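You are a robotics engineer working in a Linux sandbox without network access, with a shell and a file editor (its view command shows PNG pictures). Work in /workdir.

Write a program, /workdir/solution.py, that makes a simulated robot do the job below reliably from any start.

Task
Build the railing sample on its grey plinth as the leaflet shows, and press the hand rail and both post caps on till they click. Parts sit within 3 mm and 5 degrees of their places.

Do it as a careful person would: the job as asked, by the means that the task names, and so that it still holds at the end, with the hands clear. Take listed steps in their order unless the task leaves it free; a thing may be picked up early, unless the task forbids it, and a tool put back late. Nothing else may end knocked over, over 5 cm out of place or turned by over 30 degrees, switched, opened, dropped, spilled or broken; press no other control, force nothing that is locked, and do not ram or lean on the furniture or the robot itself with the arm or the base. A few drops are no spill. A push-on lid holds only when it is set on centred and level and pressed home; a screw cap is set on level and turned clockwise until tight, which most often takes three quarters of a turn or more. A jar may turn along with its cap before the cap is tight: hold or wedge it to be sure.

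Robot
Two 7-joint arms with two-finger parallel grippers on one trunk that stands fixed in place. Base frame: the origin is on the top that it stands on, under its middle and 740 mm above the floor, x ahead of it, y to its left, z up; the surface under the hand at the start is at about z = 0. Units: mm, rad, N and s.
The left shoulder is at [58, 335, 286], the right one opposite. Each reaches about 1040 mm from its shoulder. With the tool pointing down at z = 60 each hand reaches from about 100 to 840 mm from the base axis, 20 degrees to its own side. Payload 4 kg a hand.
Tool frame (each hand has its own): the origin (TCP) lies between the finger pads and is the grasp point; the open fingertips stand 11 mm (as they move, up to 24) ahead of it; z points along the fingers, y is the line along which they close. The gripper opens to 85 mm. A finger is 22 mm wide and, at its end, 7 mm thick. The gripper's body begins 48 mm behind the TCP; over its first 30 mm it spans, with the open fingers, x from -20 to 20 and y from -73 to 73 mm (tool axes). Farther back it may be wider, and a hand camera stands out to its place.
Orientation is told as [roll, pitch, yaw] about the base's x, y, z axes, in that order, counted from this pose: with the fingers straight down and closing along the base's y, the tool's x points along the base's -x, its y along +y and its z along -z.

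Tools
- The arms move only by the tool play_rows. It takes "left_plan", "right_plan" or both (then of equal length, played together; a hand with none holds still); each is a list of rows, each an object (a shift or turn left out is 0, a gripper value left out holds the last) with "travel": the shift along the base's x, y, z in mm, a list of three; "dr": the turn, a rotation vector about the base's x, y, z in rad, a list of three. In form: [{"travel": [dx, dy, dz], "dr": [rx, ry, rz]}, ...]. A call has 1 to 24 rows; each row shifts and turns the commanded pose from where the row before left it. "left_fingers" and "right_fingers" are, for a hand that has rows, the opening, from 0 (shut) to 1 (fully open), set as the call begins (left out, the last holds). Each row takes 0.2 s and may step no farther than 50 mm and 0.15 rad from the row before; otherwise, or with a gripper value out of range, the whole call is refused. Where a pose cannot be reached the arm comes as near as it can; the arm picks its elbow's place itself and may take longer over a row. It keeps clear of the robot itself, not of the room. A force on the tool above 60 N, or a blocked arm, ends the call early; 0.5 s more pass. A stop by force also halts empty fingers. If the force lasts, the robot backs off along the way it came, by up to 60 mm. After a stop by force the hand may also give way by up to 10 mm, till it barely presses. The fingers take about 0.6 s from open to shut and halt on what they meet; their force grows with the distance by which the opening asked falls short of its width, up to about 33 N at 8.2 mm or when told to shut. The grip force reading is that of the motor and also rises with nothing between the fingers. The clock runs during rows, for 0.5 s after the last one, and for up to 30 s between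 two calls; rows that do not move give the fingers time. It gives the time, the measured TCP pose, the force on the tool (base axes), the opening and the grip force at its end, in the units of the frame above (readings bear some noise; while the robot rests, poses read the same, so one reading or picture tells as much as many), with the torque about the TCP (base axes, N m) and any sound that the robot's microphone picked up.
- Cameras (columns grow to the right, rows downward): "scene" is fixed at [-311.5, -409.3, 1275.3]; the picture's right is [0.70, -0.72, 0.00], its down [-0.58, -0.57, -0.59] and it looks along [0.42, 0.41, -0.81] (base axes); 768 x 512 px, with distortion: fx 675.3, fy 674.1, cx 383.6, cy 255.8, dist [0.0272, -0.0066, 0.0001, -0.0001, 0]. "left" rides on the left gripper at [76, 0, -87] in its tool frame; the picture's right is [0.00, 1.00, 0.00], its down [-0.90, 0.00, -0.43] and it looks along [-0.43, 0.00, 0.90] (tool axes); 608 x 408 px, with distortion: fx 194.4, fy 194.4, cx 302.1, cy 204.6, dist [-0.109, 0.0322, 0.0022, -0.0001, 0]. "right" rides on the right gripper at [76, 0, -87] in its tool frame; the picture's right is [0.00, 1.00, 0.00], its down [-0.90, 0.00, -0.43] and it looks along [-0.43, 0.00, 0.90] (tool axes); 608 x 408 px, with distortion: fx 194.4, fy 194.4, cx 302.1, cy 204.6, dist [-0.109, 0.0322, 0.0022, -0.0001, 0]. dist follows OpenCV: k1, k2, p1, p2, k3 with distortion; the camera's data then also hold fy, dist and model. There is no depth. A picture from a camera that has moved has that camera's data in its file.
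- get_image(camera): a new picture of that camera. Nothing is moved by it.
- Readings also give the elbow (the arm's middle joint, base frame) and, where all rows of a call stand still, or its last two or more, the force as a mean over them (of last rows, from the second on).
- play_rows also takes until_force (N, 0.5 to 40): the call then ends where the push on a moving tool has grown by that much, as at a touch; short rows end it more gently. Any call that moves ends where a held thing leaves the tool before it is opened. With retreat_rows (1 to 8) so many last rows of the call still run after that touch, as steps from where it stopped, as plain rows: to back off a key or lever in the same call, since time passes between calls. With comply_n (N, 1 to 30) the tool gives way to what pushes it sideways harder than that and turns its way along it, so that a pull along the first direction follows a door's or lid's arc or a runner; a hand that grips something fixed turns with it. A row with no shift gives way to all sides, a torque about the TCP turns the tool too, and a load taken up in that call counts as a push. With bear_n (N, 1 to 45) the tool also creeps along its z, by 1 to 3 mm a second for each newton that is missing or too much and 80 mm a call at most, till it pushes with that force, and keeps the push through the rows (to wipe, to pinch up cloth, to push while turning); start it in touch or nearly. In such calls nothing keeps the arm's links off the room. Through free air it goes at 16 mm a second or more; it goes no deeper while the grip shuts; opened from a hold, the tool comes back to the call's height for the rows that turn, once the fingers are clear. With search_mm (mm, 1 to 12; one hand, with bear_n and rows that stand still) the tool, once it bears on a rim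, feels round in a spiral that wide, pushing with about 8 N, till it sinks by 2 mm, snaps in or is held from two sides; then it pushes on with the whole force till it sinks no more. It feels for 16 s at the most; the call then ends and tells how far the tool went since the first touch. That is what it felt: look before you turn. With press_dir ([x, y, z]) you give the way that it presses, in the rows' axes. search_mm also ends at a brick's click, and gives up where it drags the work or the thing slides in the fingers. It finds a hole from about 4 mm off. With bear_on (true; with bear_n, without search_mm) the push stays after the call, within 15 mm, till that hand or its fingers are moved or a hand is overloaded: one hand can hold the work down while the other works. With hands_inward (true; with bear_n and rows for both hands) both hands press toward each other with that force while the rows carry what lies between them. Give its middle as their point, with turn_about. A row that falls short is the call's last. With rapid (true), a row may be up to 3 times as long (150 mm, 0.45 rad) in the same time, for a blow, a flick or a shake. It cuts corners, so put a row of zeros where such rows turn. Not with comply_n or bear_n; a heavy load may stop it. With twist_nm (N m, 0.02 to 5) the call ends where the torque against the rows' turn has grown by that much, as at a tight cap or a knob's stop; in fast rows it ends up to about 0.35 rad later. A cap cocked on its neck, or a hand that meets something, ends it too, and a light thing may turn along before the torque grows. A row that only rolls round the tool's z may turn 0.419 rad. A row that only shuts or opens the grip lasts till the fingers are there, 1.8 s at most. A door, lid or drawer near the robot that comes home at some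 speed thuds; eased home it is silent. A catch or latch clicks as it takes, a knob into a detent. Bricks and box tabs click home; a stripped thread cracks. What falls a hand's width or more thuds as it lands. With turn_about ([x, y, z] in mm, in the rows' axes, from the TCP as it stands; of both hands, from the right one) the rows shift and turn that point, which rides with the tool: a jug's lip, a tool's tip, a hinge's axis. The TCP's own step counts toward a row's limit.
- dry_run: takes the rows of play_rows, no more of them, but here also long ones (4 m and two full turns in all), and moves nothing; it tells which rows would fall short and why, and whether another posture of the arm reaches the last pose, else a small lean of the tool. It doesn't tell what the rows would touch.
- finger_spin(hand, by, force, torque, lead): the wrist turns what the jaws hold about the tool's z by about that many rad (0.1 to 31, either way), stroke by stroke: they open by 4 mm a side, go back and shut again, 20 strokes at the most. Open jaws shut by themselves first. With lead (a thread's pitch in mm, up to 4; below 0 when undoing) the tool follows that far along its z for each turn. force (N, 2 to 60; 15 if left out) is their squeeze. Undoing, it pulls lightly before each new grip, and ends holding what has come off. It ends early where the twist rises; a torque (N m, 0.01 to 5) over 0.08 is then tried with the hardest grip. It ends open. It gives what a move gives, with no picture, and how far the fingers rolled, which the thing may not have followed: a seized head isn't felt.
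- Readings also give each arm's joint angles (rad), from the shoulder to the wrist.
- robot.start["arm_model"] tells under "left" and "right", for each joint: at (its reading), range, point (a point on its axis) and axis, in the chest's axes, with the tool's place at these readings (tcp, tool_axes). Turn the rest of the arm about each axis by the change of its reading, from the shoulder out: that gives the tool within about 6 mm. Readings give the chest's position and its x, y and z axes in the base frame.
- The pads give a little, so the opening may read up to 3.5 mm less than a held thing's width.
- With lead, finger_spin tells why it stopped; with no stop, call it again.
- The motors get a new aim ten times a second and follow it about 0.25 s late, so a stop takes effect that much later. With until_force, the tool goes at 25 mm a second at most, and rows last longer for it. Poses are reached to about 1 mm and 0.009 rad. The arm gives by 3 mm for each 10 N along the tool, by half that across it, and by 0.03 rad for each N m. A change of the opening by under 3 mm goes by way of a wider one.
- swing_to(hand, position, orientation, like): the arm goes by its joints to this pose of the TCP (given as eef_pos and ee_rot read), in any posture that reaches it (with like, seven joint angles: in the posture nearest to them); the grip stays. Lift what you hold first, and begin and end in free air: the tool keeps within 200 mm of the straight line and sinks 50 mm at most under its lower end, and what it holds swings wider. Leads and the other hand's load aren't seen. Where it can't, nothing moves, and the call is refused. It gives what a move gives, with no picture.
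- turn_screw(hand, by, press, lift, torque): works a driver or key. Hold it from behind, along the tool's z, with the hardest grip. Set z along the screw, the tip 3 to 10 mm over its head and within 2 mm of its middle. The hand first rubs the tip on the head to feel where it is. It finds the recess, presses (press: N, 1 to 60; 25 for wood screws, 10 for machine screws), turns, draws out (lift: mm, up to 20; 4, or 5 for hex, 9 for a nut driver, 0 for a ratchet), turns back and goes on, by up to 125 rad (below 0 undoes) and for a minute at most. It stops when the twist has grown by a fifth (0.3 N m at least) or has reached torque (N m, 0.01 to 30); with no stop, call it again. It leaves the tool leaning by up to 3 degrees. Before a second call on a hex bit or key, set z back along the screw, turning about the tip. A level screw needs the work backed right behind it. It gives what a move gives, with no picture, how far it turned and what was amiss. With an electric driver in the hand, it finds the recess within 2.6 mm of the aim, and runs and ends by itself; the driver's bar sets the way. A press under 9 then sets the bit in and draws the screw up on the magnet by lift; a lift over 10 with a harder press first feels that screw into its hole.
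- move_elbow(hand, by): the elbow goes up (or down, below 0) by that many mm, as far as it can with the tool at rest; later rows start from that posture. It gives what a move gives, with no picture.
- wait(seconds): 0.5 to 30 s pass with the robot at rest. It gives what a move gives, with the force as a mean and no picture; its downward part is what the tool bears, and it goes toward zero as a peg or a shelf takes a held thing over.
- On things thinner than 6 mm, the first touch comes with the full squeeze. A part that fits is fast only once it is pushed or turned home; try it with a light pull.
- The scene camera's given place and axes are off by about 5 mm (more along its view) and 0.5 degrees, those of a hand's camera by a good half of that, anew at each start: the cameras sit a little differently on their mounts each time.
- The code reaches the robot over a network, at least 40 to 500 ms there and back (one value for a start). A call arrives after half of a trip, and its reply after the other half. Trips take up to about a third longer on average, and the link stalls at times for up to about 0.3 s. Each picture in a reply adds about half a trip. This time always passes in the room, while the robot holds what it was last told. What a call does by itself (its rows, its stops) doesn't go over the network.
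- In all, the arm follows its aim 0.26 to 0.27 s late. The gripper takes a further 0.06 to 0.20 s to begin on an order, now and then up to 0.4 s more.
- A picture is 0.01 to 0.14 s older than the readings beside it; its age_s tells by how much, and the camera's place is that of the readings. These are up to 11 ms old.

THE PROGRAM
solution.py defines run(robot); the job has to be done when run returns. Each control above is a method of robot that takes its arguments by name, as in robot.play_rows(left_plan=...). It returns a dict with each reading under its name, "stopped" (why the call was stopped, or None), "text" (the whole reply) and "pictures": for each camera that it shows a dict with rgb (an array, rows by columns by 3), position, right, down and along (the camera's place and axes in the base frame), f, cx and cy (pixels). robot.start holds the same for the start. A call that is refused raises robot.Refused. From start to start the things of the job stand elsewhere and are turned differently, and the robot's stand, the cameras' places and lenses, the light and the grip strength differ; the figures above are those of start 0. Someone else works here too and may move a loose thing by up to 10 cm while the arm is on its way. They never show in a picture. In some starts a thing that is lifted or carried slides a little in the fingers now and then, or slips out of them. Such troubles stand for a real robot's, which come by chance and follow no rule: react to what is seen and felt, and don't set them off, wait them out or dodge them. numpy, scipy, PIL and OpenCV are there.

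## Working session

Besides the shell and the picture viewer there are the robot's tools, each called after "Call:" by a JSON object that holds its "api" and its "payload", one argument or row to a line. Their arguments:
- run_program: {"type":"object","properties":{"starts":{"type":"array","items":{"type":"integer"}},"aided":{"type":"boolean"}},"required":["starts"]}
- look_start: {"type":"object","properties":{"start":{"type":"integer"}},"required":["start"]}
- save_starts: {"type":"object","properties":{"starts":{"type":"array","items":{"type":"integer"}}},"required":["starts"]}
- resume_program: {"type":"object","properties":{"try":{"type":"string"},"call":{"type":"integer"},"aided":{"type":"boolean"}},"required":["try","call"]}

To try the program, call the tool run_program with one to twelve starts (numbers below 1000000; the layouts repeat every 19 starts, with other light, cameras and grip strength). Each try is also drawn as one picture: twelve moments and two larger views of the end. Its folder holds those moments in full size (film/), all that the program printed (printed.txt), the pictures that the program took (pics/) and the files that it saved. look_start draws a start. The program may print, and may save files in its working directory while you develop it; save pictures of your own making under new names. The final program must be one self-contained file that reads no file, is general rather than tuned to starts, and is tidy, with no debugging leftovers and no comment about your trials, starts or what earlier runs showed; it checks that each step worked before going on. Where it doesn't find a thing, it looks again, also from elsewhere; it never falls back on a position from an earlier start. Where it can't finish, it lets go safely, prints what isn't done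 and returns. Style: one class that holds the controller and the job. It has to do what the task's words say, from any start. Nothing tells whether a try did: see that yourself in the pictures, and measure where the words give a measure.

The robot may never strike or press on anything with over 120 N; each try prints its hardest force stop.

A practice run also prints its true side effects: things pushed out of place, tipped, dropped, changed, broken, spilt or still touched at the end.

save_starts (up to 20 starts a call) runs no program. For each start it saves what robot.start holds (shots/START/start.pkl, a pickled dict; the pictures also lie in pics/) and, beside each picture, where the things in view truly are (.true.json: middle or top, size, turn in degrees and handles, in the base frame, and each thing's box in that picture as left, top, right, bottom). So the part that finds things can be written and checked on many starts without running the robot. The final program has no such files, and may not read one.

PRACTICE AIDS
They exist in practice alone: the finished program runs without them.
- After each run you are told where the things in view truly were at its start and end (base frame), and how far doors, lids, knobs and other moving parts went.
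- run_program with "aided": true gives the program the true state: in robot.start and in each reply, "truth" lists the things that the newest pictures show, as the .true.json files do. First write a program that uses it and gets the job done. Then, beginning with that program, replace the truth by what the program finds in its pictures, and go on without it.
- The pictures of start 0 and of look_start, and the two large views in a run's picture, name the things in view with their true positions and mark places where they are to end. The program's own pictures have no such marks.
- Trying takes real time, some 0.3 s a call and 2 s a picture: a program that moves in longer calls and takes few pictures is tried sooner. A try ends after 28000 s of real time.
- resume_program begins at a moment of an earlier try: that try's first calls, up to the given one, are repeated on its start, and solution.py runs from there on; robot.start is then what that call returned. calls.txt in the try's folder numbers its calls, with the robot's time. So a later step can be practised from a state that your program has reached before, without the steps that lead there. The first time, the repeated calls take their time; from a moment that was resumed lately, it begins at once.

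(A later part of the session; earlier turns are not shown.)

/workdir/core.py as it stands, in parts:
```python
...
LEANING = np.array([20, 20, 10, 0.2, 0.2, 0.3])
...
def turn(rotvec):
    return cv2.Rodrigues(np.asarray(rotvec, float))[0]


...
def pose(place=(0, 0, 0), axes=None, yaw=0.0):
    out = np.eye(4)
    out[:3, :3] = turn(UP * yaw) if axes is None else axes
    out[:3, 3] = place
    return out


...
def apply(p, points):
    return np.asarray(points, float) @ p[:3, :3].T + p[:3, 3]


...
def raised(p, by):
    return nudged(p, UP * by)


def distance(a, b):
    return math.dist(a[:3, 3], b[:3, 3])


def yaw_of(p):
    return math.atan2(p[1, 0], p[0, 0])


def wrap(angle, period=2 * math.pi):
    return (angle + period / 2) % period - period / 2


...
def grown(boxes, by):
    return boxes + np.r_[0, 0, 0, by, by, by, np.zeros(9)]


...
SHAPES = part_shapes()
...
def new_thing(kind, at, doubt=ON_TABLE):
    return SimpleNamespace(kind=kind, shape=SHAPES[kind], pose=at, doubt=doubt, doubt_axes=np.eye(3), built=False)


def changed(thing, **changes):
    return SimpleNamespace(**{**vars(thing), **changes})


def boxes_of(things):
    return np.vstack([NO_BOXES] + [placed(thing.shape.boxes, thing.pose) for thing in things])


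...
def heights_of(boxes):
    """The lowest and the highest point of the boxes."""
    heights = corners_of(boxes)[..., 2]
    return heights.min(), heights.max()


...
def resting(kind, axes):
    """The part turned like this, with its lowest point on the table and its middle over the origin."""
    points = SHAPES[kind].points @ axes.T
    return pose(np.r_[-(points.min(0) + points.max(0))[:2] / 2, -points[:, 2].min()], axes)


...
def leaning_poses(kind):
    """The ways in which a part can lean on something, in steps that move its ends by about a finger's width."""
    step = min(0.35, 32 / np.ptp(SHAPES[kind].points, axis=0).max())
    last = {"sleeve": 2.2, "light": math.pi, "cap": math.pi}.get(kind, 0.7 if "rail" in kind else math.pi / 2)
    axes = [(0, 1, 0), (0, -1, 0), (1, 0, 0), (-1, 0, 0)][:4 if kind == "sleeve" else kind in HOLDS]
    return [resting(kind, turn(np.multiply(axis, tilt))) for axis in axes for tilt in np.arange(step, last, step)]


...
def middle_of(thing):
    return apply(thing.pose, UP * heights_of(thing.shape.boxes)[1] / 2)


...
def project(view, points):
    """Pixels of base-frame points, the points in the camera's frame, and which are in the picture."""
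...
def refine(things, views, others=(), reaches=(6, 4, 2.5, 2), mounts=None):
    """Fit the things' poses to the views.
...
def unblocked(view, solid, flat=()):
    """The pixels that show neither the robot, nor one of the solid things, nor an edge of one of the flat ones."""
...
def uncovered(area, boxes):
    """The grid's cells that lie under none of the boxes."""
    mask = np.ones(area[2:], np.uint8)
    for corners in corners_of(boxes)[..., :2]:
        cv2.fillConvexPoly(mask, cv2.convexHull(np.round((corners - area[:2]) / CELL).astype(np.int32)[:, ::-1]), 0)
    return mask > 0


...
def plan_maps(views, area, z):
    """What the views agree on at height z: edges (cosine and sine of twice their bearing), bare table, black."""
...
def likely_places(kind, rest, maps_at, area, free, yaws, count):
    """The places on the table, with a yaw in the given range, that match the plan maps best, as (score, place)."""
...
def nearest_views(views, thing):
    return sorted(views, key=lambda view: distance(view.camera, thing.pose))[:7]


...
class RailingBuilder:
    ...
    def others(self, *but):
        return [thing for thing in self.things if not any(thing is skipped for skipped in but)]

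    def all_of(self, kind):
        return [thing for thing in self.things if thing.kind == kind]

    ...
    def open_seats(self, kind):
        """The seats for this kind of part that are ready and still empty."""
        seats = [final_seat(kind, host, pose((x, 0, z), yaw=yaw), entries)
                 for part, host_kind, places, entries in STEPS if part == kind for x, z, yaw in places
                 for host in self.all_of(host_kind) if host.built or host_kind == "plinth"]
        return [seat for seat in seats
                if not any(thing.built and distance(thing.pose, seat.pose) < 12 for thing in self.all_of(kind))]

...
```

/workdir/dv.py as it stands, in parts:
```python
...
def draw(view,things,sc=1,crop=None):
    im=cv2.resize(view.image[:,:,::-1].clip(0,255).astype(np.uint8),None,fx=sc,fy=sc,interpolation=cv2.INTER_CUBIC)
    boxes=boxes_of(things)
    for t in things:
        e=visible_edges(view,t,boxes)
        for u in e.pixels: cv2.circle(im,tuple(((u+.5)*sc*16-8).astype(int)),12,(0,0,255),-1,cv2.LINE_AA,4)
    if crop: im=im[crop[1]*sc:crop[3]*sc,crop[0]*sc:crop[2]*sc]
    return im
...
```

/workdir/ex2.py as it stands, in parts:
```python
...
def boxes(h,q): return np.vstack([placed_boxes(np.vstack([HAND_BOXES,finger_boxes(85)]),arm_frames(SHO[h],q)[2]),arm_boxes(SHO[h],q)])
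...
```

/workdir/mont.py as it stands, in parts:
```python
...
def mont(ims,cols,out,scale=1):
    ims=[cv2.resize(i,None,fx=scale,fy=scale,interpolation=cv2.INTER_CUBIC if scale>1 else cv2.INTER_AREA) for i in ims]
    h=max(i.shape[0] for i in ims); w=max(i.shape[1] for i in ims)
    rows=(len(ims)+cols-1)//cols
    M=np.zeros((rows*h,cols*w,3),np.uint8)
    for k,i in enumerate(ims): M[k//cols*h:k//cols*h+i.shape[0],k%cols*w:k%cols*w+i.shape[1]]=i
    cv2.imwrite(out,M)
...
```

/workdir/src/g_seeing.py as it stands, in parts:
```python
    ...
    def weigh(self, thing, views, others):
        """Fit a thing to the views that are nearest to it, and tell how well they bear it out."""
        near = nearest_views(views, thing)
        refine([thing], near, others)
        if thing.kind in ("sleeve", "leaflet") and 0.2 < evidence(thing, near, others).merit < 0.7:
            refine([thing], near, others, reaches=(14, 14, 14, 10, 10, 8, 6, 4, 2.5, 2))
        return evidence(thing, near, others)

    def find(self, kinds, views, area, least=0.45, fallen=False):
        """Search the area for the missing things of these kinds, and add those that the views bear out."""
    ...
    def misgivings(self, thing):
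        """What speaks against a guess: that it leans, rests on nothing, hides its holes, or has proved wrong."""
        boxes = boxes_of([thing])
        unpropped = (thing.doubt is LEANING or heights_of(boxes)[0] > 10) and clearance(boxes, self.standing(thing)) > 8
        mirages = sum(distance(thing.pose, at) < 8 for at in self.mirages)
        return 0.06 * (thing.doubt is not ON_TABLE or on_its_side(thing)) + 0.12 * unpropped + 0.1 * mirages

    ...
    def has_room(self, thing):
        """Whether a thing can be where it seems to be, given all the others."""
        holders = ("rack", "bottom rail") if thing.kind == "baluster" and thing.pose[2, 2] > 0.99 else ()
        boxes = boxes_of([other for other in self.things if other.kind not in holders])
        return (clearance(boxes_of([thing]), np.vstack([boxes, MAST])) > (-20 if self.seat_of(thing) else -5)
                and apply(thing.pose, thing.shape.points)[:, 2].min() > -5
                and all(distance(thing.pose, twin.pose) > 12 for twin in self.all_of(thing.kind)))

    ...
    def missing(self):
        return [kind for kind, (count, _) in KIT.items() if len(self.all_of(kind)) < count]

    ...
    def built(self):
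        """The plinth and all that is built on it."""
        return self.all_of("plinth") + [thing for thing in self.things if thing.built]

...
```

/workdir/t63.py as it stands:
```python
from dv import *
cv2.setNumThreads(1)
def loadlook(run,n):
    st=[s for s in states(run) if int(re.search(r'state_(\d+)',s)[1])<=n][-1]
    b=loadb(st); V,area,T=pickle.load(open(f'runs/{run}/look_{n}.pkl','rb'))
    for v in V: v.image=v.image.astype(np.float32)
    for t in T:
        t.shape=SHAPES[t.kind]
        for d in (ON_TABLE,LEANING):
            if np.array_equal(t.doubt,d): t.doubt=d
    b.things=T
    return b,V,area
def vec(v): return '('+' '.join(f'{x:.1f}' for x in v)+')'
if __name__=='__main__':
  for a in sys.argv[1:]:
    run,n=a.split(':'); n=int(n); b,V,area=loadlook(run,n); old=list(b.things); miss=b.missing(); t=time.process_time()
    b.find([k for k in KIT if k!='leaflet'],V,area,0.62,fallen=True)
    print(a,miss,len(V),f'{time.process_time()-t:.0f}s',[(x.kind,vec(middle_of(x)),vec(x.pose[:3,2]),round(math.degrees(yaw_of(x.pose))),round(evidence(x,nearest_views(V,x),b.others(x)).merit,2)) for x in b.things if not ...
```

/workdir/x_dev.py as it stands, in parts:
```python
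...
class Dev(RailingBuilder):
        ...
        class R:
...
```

View /workdir/v/m.png

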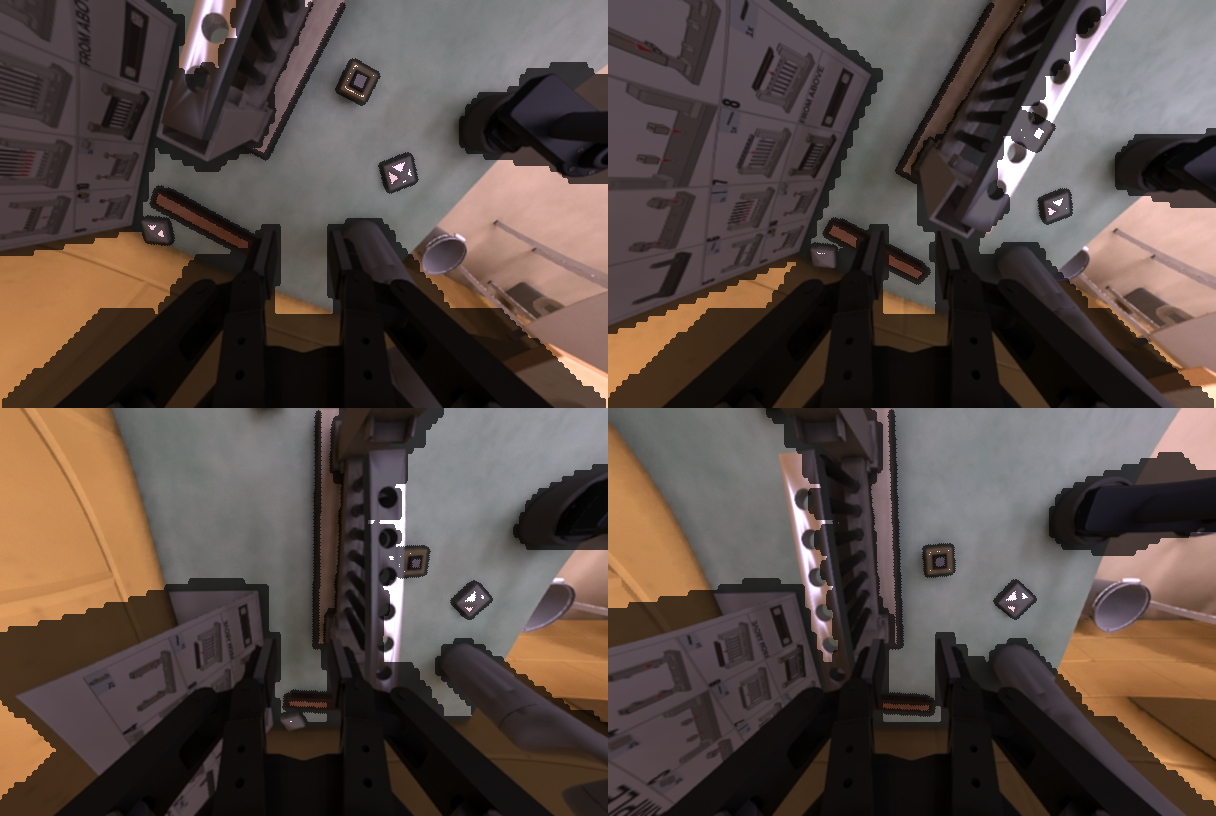

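```bash
cd /workdir; cat > t66.py <<'EOF'
from t63 import *
b,V,area=loadlook('031_start116',int(sys.argv[1])); kind='top rail'
for mode in (0,1):
    for view in V: view.open = unblocked(view, b.all_of('leaflet'), b.others(*b.all_of('leaflet')) if mode else [])
    maps_at = functools.cache(lambda z: plan_maps(V, area, z))
    over = ~uncovered(area, grown(boxes_of(b.all_of("plinth")), 20))
    for r in leaning_poses(kind)[:2]:
        L=likely_places(kind,raised(r,183),maps_at,area,over,(0,2*math.pi),4)
        for s,p in L:
            g=new_thing(kind,p@raised(r,183),LEANING); e=b.weigh(g,V,b.things)
            print(mode,round(float(s),2),vec(p[:3,3]),round(yaw_of(p),2),f'merit {e.merit:.2f} pres {e.presence:.2f} sup {e.support:.2f} seen {e.seen:.0f}',vec(middle_of(g)),g.pose[:3,0],g.pose[:3,2],b.has_room(g),np.round(heights_of(boxes_of([g]))),b.misgivings(g))
EOF
python t66.py 628
```

```text
0 0.3 (322.2 -57.1 0.0) 0.18 merit 0.11 pres 0.20 sup 0.20 seen 129 (321.9 -56.1 210.4) [ 0.97  0.16 -0.17] [0.16 0.08 0.98] True [180. 241.] 0.06
0 0.29 (327.2 -34.6 0.0) 0.26 merit 0.04 pres 0.13 sup 0.18 seen 231 (327.1 -34.7 207.5) [ 0.96  0.25 -0.15] [0.15 0.02 0.99] True [179. 236.] 0.06
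0 0.29 (382.2 -77.1 0.0) -3.09 merit -1.72 pres 0.00 sup 0.00 seen 0 (382.2 -77.1 207.9) [-0.99 -0.05 -0.13] [-0.13 -0.01  0.99] False [183. 233.] 0.06
0 0.29 (324.7 -84.6 0.0) 0.0 merit -1.72 pres 0.00 sup 0.00 seen 0 (324.7 -84.6 207.9) [ 0.99  0.   -0.13] [0.13 0.   0.99] False [183. 233.] 0.06
0 0.38 (439.7 -89.6 0.0) 0.22 merit -1.72 pres 0.00 sup 0.00 seen 10 (439.6 -89.5 223.3) [ 0.94  0.22 -0.25] [0.24 0.06 0.97] True [183. 264.] 0.06
0 0.37 (439.7 -57.1 0.0) -0.22 merit -0.10 pres -0.09 sup 0.16 seen 66 (438.9 -58.1 220.4) [ 0.93 -0.22 -0.28] [ 0.26 -0.09  0.96] True [176. 265.] 0.06
0 0.35 (329.7 -87.1 0.0) 3.05 merit -1.72 pres 0.00 sup 0.00 seen 0 (329.7 -87.1 223.4) [-0.96  0.09 -0.25] [-0.25  0.02  0.97] True [183. 264.] 0.06
0 0.33 (339.7 -54.6 0.0) 3.12 merit -0.55 pres -0.44 sup 0.06 seen 72 (340.2 -54.3 223.5) [-0.97 -0.   -0.26] [-0.26  0.02  0.97] True [182. 265.] 0.06
1 0.31 (332.2 -34.6 0.0) 0.26 merit 0.04 pres 0.08 sup 0.14 seen 232 (331.8 -34.7 208.2) [ 0.96  0.25 -0.12] [0.12 0.03 0.99] True [184. 232.] 0.06
1 0.3 (327.2 -84.6 0.0) 0.0 merit -1.72 pres 0.00 sup 0.00 seen 0 (327.2 -84.6 207.9) [ 0.99  0.   -0.13] [0.13 0.   0.99] False [183. 233.] 0.06
1 0.3 (387.2 -82.1 0.0) -3.12 merit -1.72 pres 0.00 sup 0.00 seen 0 (387.2 -82.1 207.9) [-0.99 -0.02 -0.13] [-0.13 -0.    0.99] False [183. 233.] 0.06
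1 0.29 (322.2 -62.1 0.0) 0.26 merit 0.11 pres 0.19 sup 0.19 seen 116 (321.8 -61.5 209.7) [ 0.96  0.24 -0.15] [0.14 0.06 0.99] False [181. 238.] 0.06
1 0.39 (439.7 -84.6 0.0) 0.0 merit -1.72 pres 0.00 sup 0.00 seen 0 (439.7 -84.6 223.4) [ 0.97  0.   -0.25] [0.25 0.   0.97] True [183. 264.] 0.06
1 0.38 (342.2 -79.6 0.0) 3.12 merit -1.72 pres 0.00 sup 0.00 seen 0 (342.2 -79.6 223.4) [-0.97  0.02 -0.25] [-0.25  0.    0.97] True [183. 264.] 0.06
1 0.35 (442.2 112.9 0.0) -0.45 merit 0.08 pres 0.08 sup 0.20 seen 434 (442.2 113.1 223.2) [ 0.87 -0.42 -0.25] [ 0.21 -0.14  0.97] True [182. 264.] 0.18
1 0.33 (452.2 147.9 0.0) -0.71 merit 0.13 pres 0.13 sup 0.22 seen 404 (452.4 148.2 222.7) [ 0.74 -0.62 -0.26] [ 0.19 -0.17  0.97] True [181. 264.] 0.18
```

```bash
cd /workdir; cat > t67.py <<'EOF'
from t63 import *
b,V,area=loadlook('031_start116',644); kind='top rail'; R=[]
for y in range(70,150,10):
  for tilt in (0.12,0.2,0.28):
    for lev in (175,183):
      g=new_thing(kind,pose((385,y,lev),yaw=math.pi/2)@resting(kind,turn((0,-tilt,0))),LEANING)
      e=b.weigh(g,V,b.things); R.append((e.merit,e,g,(y,tilt,lev)))
R.sort(key=lambda r:-r[0])
for m,e,g,k in R[:6]: print(k,f'merit {e.merit:.2f} pres {e.presence:.2f} sup {e.support:.2f} seen {e.seen:.0f}',vec(middle_of(g)),g.pose[:3,0],g.pose[:3,2],b.has_room(g),np.round(heights_of(boxes_of([g]))),b.misgivings(g))
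near=nearest_views(V,R[0][2])[:4]
mont([draw(changed(v,image=v.image*1.2),[R[0][2]]) for v in near],2,'v/m.png',1.2)
EOF
python t67.py
```

```text
(110, 0.28, 175) merit 0.33 pres 0.36 sup 0.38 seen 457 (385.5 110.3 218.6) [-0.    0.96  0.28] [-0.03 -0.28  0.96] False [174. 263.] 0.06
(80, 0.2, 175) merit 0.31 pres 0.31 sup 0.36 seen 809 (385.1 80.3 209.2) [-0.    0.98  0.2 ] [ 0.   -0.2   0.98] False [175. 244.] 0.06
(140, 0.28, 183) merit 0.30 pres 0.36 sup 0.36 seen 475 (385.2 140.1 226.6) [-0.01  0.96  0.27] [-0.02 -0.27  0.96] True [183. 270.] 0.06
(120, 0.2, 183) merit 0.30 pres 0.30 sup 0.30 seen 492 (385.0 120.0 217.1) [-0.    0.98  0.2 ] [ 0.02 -0.2   0.98] True [183. 251.] 0.06
(140, 0.2, 183) merit 0.29 pres 0.29 sup 0.31 seen 537 (385.2 139.8 216.7) [0.   0.98 0.2 ] [-0.01 -0.2   0.98] True [182. 251.] 0.06
(110, 0.2, 183) merit 0.28 pres 0.29 sup 0.32 seen 477 (385.0 110.4 217.0) [-0.    0.98  0.2 ] [ 0.01 -0.2   0.98] True [183. 251.] 0.06
```

View /workdir/v/m.png

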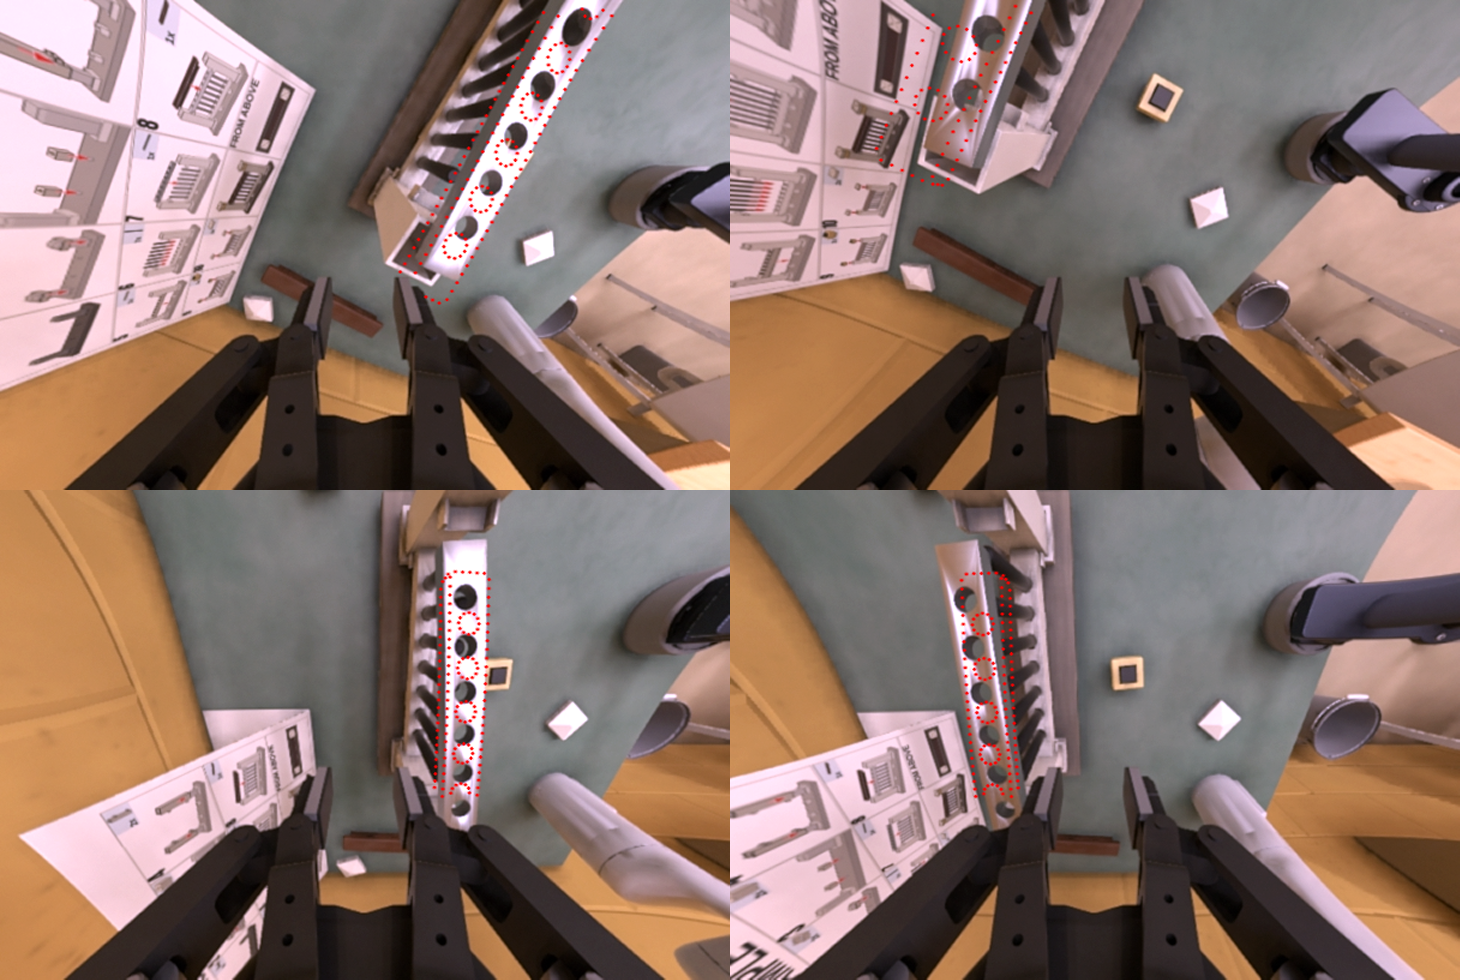

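```bash
cd /workdir; cat > t67.py <<'EOF'
from t63 import *
b,V,area=loadlook('031_start116',int(sys.argv[1])); kind='top rail'; R=[]
def laid_on(kind, at, boxes):
    """A rail's pose once it has sunk from this level one onto the boxes."""
    under = SHAPES[kind].points[SHAPES[kind].points[:, 2] < 0.1] 
    xs = np.arange(under[:,0].min(), under[:,0].max(), 2)
    spots = apply(at, xs[:, None] * (1, 0, 0))
    local = np.einsum("nbi,bij->nbj", spots[:, None] - boxes[:, :3], boxes[:, 6:].reshape(-1, 3, 3))
    tops = ((np.abs(local) < boxes[:, 3:6] + 1)[..., :2].all(-1) * (boxes[:, 2] + boxes[:, 5])).max(1)
    height, slope = min(((tops - slope * xs).max(), slope) for slope in np.arange(-0.5, 0.5, 0.005))
    return raised(at, height - at[2, 3]) @ pose(axes=turn((0, -math.atan(slope), 0)))
P=b.built()[0].pose; B=boxes_of(b.built()); t=time.process_time()
for x in range(-90,91,6):
  for y in (0,):
      g=new_thing(kind,laid_on(kind,P@pose((x,y,0)),B),LEANING); p0=middle_of(g)
      e=b.weigh(g,V,b.things); R.append((e.merit,e,g,(x,y,vec(p0))))
R.sort(key=lambda r:-r[0]); print(time.process_time()-t)
for m,e,g,k in R[:6]: print(k,f'merit {e.merit:.2f} pres {e.presence:.2f} sup {e.support:.2f} seen {e.seen:.0f}',vec(middle_of(g)),g.pose[:3,0],g.pose[:3,2],b.has_room(g),np.round(heights_of(boxes_of([g]))),b.misgivings(g))
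near=nearest_views(V,R[0][2])[:4]
mont([draw(changed(v,image=v.image*1.2),[R[0][2]]) for v in near],2,'v/m.png',1.2)
EOF
python t67.py 628
```

```text
0.923216679
(72, 0, '(382.9 137.8 218.8)') merit 0.34 pres 0.35 sup 0.35 seen 438 (383.1 138.1 218.9) [-0.01  0.98  0.21] [-0.02 -0.21  0.98] True [183. 255.] 0.06
(54, 0, '(383.2 120.0 216.7)') merit 0.29 pres 0.29 sup 0.32 seen 437 (383.2 120.4 216.6) [-0.01  0.98  0.2 ] [ 0.   -0.2   0.98] True [183. 250.] 0.06
(48, 0, '(383.3 114.0 215.5)') merit 0.28 pres 0.31 sup 0.33 seen 439 (383.3 113.5 214.9) [-0.02  0.98  0.2 ] [-0.   -0.2   0.98] True [181. 249.] 0.06
(78, 0, '(382.9 143.7 219.3)') merit 0.28 pres 0.28 sup 0.35 seen 437 (383.0 143.9 219.8) [-0.02  0.97  0.22] [-0.02 -0.23  0.97] True [182. 257.] 0.06
(-72, 0, '(384.7 -2.2 218.0)') merit 0.27 pres 0.27 sup 0.31 seen 302 (384.7 -2.1 217.8) [-0.01  0.98 -0.22] [-0.01  0.22  0.98] True [181. 255.] 0.06
(-54, 0, '(384.5 15.6 216.6)') merit 0.27 pres 0.31 sup 0.31 seen 334 (384.6 15.9 216.7) [-0.01  0.98 -0.19] [0.01 0.19 0.98] True [183. 250.] 0.06
```

View /workdir/v/m.png

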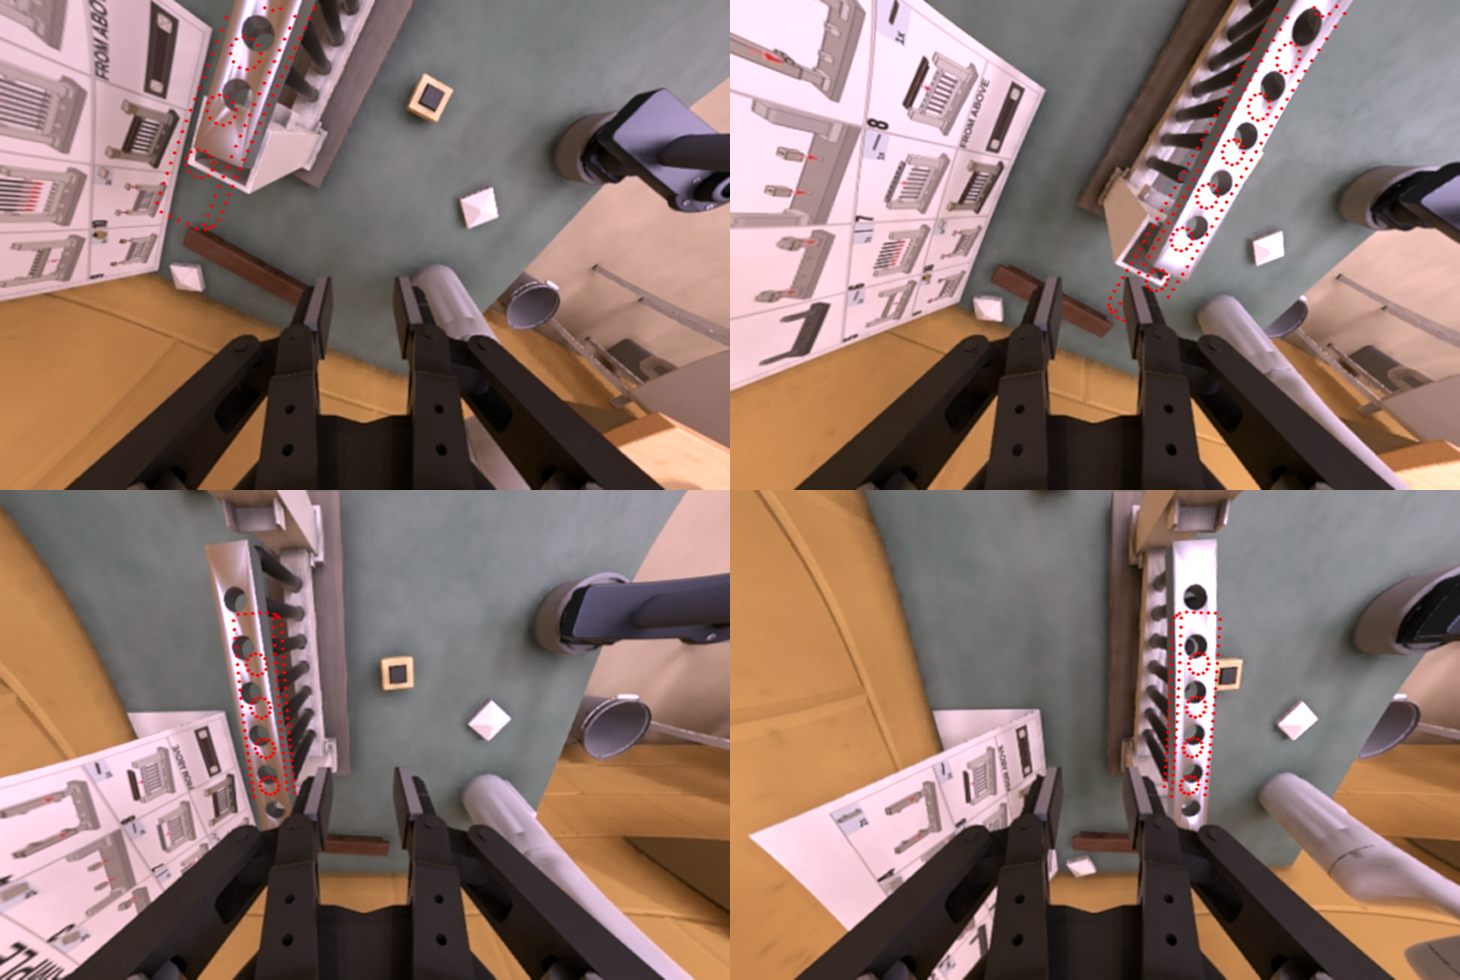

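```bash
cd /workdir; python - <<'EOF'
s=open('t67.py').read()
s=s.replace("for y in (0,):","for y in (-8,-4,0,4,8):").replace("      e=b.weigh","      WIDE and refine([g],nearest_views(V,g),b.things,reaches=(14,14,10,10,8))\n      e=b.weigh").replace("R=[]","R=[]; WIDE=int(sys.argv[2])")
open('t67.py','w').write(s)
EOF
python t67.py 628 0; python t67.py 628 1
```

```text
4.825533549
(72, 0, '(382.9 137.8 218.8)') merit 0.34 pres 0.35 sup 0.35 seen 438 (383.1 138.1 218.9) [-0.01  0.98  0.21] [-0.02 -0.21  0.98] True [183. 255.] 0.06
(18, 8, '(375.7 81.7 175.7)') merit 0.33 pres 0.33 sup 0.37 seen 464 (375.7 81.9 176.1) [-0.01  0.9   0.44] [ 0.01 -0.44  0.9 ] False [112. 240.] 0.06
(-60, -8, '(392.6 11.9 196.2)') merit 0.33 pres 0.33 sup 0.33 seen 287 (392.5 12.0 195.6) [-0.01  0.89 -0.45] [-0.    0.45  0.89] False [131. 261.] 0.06
(0, 8, '(375.8 67.7 177.7)') merit 0.33 pres 0.33 sup 0.33 seen 475 (375.6 67.8 177.2) [-0.02  1.   -0.  ] [-0.  0.  1.] False [168. 186.] 0.06
(-36, -8, '(392.3 35.9 184.2)') merit 0.32 pres 0.32 sup 0.35 seen 335 (392.3 35.4 183.7) [-0.01  0.9  -0.44] [-0.04  0.44  0.9 ] False [119. 248.] 0.06
(-18, -8, '(392.0 53.9 175.2)') merit 0.32 pres 0.32 sup 0.32 seen 371 (392.0 53.7 175.2) [-0.01  0.89 -0.45] [-0.03  0.45  0.89] False [110. 241.] 0.06
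10.366890387
(30, 0, '(383.5 96.3 214.6)') merit 0.63 pres 0.63 sup 0.82 seen 437 (385.0 96.1 213.9) [-0.08  0.98  0.18] [ 0.   -0.18  0.98] True [182. 245.] 0.06
(30, -4, '(387.5 96.3 214.6)') merit 0.57 pres 0.57 sup 0.73 seen 437 (385.7 96.3 214.2) [-0.08  0.98  0.17] [-0.01 -0.17  0.99] True [183. 245.] 0.06
(90, 4, '(378.7 155.7 222.1)') merit 0.53 pres 0.53 sup 0.60 seen 413 (379.9 156.9 224.5) [-0.07  0.98  0.19] [ 0.01 -0.19  0.98] True [192. 257.] 0.06
(60, 0, '(383.1 126.0 217.9)') merit 0.51 pres 0.51 sup 0.61 seen 421 (383.0 126.7 220.1) [-0.06  0.98  0.2 ] [ 0.01 -0.2   0.98] True [186. 255.] 0.06
(54, 0, '(383.2 120.0 216.7)') merit 0.48 pres 0.48 sup 0.58 seen 420 (383.0 125.9 220.0) [-0.06  0.98  0.2 ] [ 0.   -0.2   0.98] True [186. 255.] 0.06
(66, 0, '(383.0 132.0 218.5)') merit 0.45 pres 0.45 sup 0.55 seen 424 (382.5 127.3 219.4) [-0.05  0.97  0.23] [ 0.01 -0.23  0.97] True [181. 257.] 0.06
```

```bash
cd /workdir; cat > t68.py <<'EOF'
from t63 import *
for f in sorted(glob.glob('runs/0[23]*/look_*.pkl')):
    run=f.split('/')[1]; n=int(re.search(r'look_(\d+)',f)[1])
    if run<'026' or n>420: continue
    try: b,V,area=loadlook(run,n)
    except Exception as e: continue
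    B=[t for t in b.all_of('block') if t.built]
    if not B or not b.open_seats('bottom rail'): continue
    if 'bottom rail' in b.missing() and run[-3:] in('120','122','125','116'): b.find(['bottom rail'],V,area,0.62,fallen=True)
    out=[]
    for t in B:
        R=[]
        for yaw in np.arange(4)*math.pi/8:
            g=changed(t,pose=t.pose@pose(yaw=yaw),doubt=np.array([2,2,1,1e-4,1e-4,0.3])); e=b.weigh(g,V,b.others(t)); R.append((e.votes,e,g))
        _,e,g=max(R,key=lambda r:r[0])
        out.append(f"yaw {math.degrees(wrap(yaw_of(g.pose)-yaw_of(t.pose),math.pi/2)):5.1f} sup {e.support:.2f} seen {e.seen:3.0f} d {distance(g.pose,t.pose):.1f} (straight {R[0][1].support:.2f})")
    print(run,n,len(V),b.missing(),*out,flush=True)
EOF
timeout 560 python t68.py
```

```text
027_start67 197 4 ['sleeve'] yaw  -3.3 sup 0.80 seen  40 d 0.1 (straight 0.80) yaw   1.3 sup 0.91 seen  44 d 0.7 (straight 0.91)
027_start86 225 4 ['bottom rail'] yaw  -1.1 sup 0.83 seen  52 d 1.3 (straight 0.83) yaw  -0.8 sup 0.79 seen  42 d 0.4 (straight 0.79)
027_start86 240 4 ['bottom rail'] yaw  -0.8 sup 0.85 seen  54 d 1.2 (straight 0.85) yaw  -1.1 sup 0.75 seen  43 d 0.5 (straight 0.75)
027_start86 255 4 ['bottom rail'] yaw  -0.4 sup 0.85 seen  61 d 1.1 (straight 0.85) yaw  -4.0 sup 0.78 seen  50 d 0.4 (straight 0.78)
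027_start86 270 4 ['bottom rail'] yaw  -0.1 sup 0.87 seen  50 d 1.2 (straight 0.87) yaw  -0.4 sup 0.80 seen  46 d 0.7 (straight 0.80)
027_start86 286 4 ['bottom rail'] yaw  -0.1 sup 0.85 seen  60 d 1.2 (straight 0.85) yaw  -3.6 sup 0.77 seen  51 d 0.4 (straight 0.76)
027_start86 301 4 ['bottom rail'] yaw   3.2 sup 0.89 seen  39 d 0.9 (straight 0.89) yaw  -0.5 sup 0.85 seen  44 d 0.4 (straight 0.85)
027_start86 316 4 ['bottom rail'] yaw  -0.5 sup 0.86 seen  35 d 1.0 (straight 0.86) yaw  -0.8 sup 0.77 seen  40 d 0.6 (straight 0.77)
027_start86 334 4 ['bottom rail'] yaw   0.0 sup 0.00 seen   0 d 0.0 (straight 0.00) yaw  -0.9 sup 0.85 seen  46 d 0.6 (straight 0.85)
027_start86 351 4 ['bottom rail'] yaw   0.5 sup 0.84 seen  19 d 1.0 (straight 0.84) yaw  -0.6 sup 0.73 seen  38 d 0.4 (straight 0.73)
027_start86 369 4 ['bottom rail'] yaw   1.2 sup 0.88 seen  42 d 1.2 (straight 0.88) yaw  -0.4 sup 0.85 seen  34 d 0.6 (straight 0.85)
027_start86 385 4 ['bottom rail'] yaw   0.1 sup 0.84 seen  61 d 1.2 (straight 0.84) yaw  -1.0 sup 0.75 seen  50 d 0.8 (straight 0.75)
027_start86 402 4 ['bottom rail'] yaw   2.8 sup 0.90 seen  24 d 1.0 (straight 0.90) yaw  -3.2 sup 0.79 seen  32 d 0.4 (straight 0.79)
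027_start86 417 4 ['bottom rail'] yaw  -0.9 sup 0.87 seen  35 d 0.9 (straight 0.87) yaw  -0.8 sup 0.77 seen  39 d 0.5 (straight 0.77)
028_start86 226 4 ['bottom rail'] yaw  -0.2 sup 0.85 seen  53 d 1.3 (straight 0.85) yaw  -0.5 sup 0.74 seen  42 d 0.6 (straight 0.74)
028_start86 253 4 ['bottom rail'] yaw   0.0 sup 0.00 seen   0 d 0.0 (straight 0.00) yaw  -1.1 sup 0.85 seen  79 d 0.8 (straight 0.85)
030_start115 230 4 ['sleeve'] yaw   0.7 sup 0.93 seen  30 d 0.5 (straight 0.93) yaw   0.6 sup 0.89 seen  31 d 0.5 (straight 0.89)
031_start116 159 4 ['block'] yaw  -0.7 sup 0.90 seen  65 d 0.3 (straight 0.90)
031_start116 297 4 [] yaw  -1.4 sup 0.83 seen  31 d 0.4 (straight 0.83) yaw  -0.9 sup 0.89 seen  44 d 0.2 (straight 0.89)
031_start116 313 12 [] yaw  -0.8 sup 0.78 seen  54 d 0.5 (straight 0.78) yaw  -0.3 sup 0.89 seen  73 d 0.4 (straight 0.89)
031_start116 337 22 [] yaw  -0.8 sup 0.78 seen  54 d 0.5 (straight 0.78) yaw  -0.9 sup 0.88 seen  66 d 0.3 (straight 0.88)
031_start116 348 5 [] yaw  -2.5 sup 0.88 seen  36 d 0.4 (straight 0.88) yaw  -0.1 sup 0.90 seen  38 d 0.6 (straight 0.90)
031_start116 356 9 [] yaw  -1.3 sup 0.85 seen  51 d 0.4 (straight 0.85) yaw  -0.2 sup 0.91 seen  42 d 0.7 (straight 0.91)
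031_start116 393 25 [] yaw  -1.3 sup 0.85 seen  51 d 0.4 (straight 0.85) yaw  -0.2 sup 0.91 seen  42 d 0.7 (straight 0.91)
031_start116 402 4 [] yaw  -0.8 sup 0.79 seen  33 d 0.8 (straight 0.79) yaw  -0.4 sup 0.87 seen  47 d 0.2 (straight 0.87)
031_start118 221 4 ['sleeve'] yaw  -0.2 sup 0.87 seen  36 d 0.5 (straight 0.87) yaw  -0.4 sup 0.82 seen  46 d 0.8 (straight 0.82)
031_start120 203 4 [] yaw  33.4 sup 0.81 seen  69 d 0.2 (straight 0.49) yaw   0.6 sup 0.79 seen  62 d 0.9 (straight 0.79)
031_start120 233 4 [] yaw  34.6 sup 0.78 seen  47 d 0.2 (straight 0.51) yaw   1.1 sup 0.87 seen  61 d 0.9 (straight 0.87)
031_start121 135 4 ['block'] yaw  -0.8 sup 0.80 seen  63 d 0.5 (straight 0.80)
031_start121 238 4 ['bottom rail'] yaw  -1.1 sup 0.62 seen  36 d 0.5 (straight 0.62) yaw  -0.3 sup 0.69 seen  50 d 0.4 (straight 0.69)
031_start121 256 12 ['bottom rail'] yaw  -0.1 sup 0.74 seen  86 d 0.4 (straight 0.74) yaw   0.1 sup 0.75 seen 107 d 0.5 (straight 0.75)
031_start121 276 20 ['bottom rail'] yaw   0.1 sup 0.79 seen  90 d 0.1 (straight 0.79) yaw   0.2 sup 0.75 seen 106 d 1.0 (straight 0.75)
031_start121 287 5 ['bottom rail'] yaw  -3.1 sup 0.82 seen  41 d 0.4 (straight 0.82) yaw  -2.6 sup 0.67 seen  51 d 0.4 (straight 0.67)
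031_start121 295 9 ['bottom rail'] yaw   0.1 sup 0.82 seen  75 d 0.2 (straight 0.82) yaw   0.2 sup 0.69 seen  67 d 0.6 (straight 0.69)
031_start121 333 25 ['bottom rail'] yaw  -1.1 sup 0.85 seen  81 d 0.1 (straight 0.85) yaw   2.1 sup 0.76 seen  92 d 0.8 (straight 0.76)
031_start121 342 4 ['bottom rail'] yaw  -1.0 sup 0.77 seen  32 d 0.3 (straight 0.77) yaw  -0.3 sup 0.71 seen  50 d 0.4 (straight 0.71)
031_start121 360 12 ['bottom rail'] yaw  -0.3 sup 0.78 seen  84 d 0.4 (straight 0.78) yaw  -0.1 sup 0.78 seen  88 d 0.5 (straight 0.78)
031_start121 380 20 ['bottom rail'] yaw  -0.0 sup 0.81 seen  87 d 0.1 (straight 0.81) yaw  -0.1 sup 0.78 seen  92 d 1.0 (straight 0.78)
031_start121 391 5 ['bottom rail'] yaw   3.4 sup 0.83 seen  40 d 0.3 (straight 0.83) yaw  -0.3 sup 0.70 seen  51 d 0.6 (straight 0.70)
031_start121 399 9 ['bottom rail'] yaw  -0.2 sup 0.84 seen  73 d 0.3 (straight 0.84) yaw   0.1 sup 0.72 seen  67 d 0.7 (straight 0.72)
031_start122 186 4 ['block'] yaw   0.4 sup 0.87 seen  32 d 0.3 (straight 0.87)
031_start122 283 4 [] yaw   0.2 sup 0.83 seen  57 d 0.9 (straight 0.83) yaw -43.3 sup 0.80 seen  43 d 0.5 (straight 0.47)
031_start122 312 4 [] yaw   1.3 sup 0.93 seen  49 d 0.7 (straight 0.93) yaw -43.2 sup 0.89 seen  45 d 0.5 (straight 0.48)
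031_start122 340 4 [] yaw   0.8 sup 0.94 seen  47 d 0.9 (straight 0.94) yaw -41.4 sup 0.87 seen  45 d 0.5 (straight 0.49)
031_start122 366 4 [] yaw   1.5 sup 0.92 seen  49 d 0.9 (straight 0.91) yaw -43.2 sup 0.87 seen  45 d 0.6 (straight 0.48)
031_start123 258 4 ['sleeve'] yaw   0.6 sup 0.89 seen  23 d 0.6 (straight 0.89) yaw  -0.2 sup 0.77 seen  46 d 0.5 (straight 0.77)
031_start125 184 4 [] yaw  -0.3 sup 0.72 seen  57 d 0.7 (straight 0.72) yaw  44.4 sup 0.48 seen  54 d 0.9 (straight 0.41)
```

```bash
cd /workdir; cat > t69.py <<'EOF'
from t63 import *
b,V,area=loadlook('031_start125',184); b.find(['bottom rail'],V,area,0.62,fallen=True)
t=min([t for t in b.all_of('block')],key=lambda t:t.pose[1,3]); print(t.pose[:3,3],math.degrees(yaw_of(t.pose)),math.degrees(yaw_of(b.built()[0].pose)))
for yaw in np.arange(8)*math.pi/16:
    g=changed(t,pose=t.pose@pose(yaw=yaw),doubt=np.array([2,2,1,1e-4,1e-4,0.3])); e=b.weigh(g,V,b.others(t)); print(round(math.degrees(yaw)),f"yaw {math.degrees(wrap(yaw_of(g.pose)-yaw_of(t.pose),math.pi/2)):5.1f} sup {e.support:.2f} seen {e.seen:3.0f} d {distance(g.pose,t.pose):.1f}")
ims=[]
for v in V:
    u=project(v,t.pose[:3,3])[0].astype(int).clip((50,50),(558,358)); ims.append(draw(changed(v,image=v.image*1.1),[changed(t,pose=t.pose@pose(yaw=0.5))]+b.all_of('bottom rail'),5,(u[0]-50,u[1]-50,u[0]+50,u[1]+50)))
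mont(ims,4,'v/m.png',0.8)
EOF
python t69.py
```

```text
[387.08  14.9   27.76] 90.03750726991458 90.03750726991458
0 yaw  -2.9 sup 0.41 seen  53 d 0.7
11 yaw  10.8 sup 0.41 seen  55 d 1.4
22 yaw  27.4 sup 0.46 seen  52 d 1.1
34 yaw  34.2 sup 0.52 seen  53 d 1.5
45 yaw  44.5 sup 0.49 seen  54 d 0.9
56 yaw -34.2 sup 0.44 seen  56 d 0.9
68 yaw -17.2 sup 0.41 seen  54 d 0.6
79 yaw  -8.9 sup 0.40 seen  54 d 0.4
```

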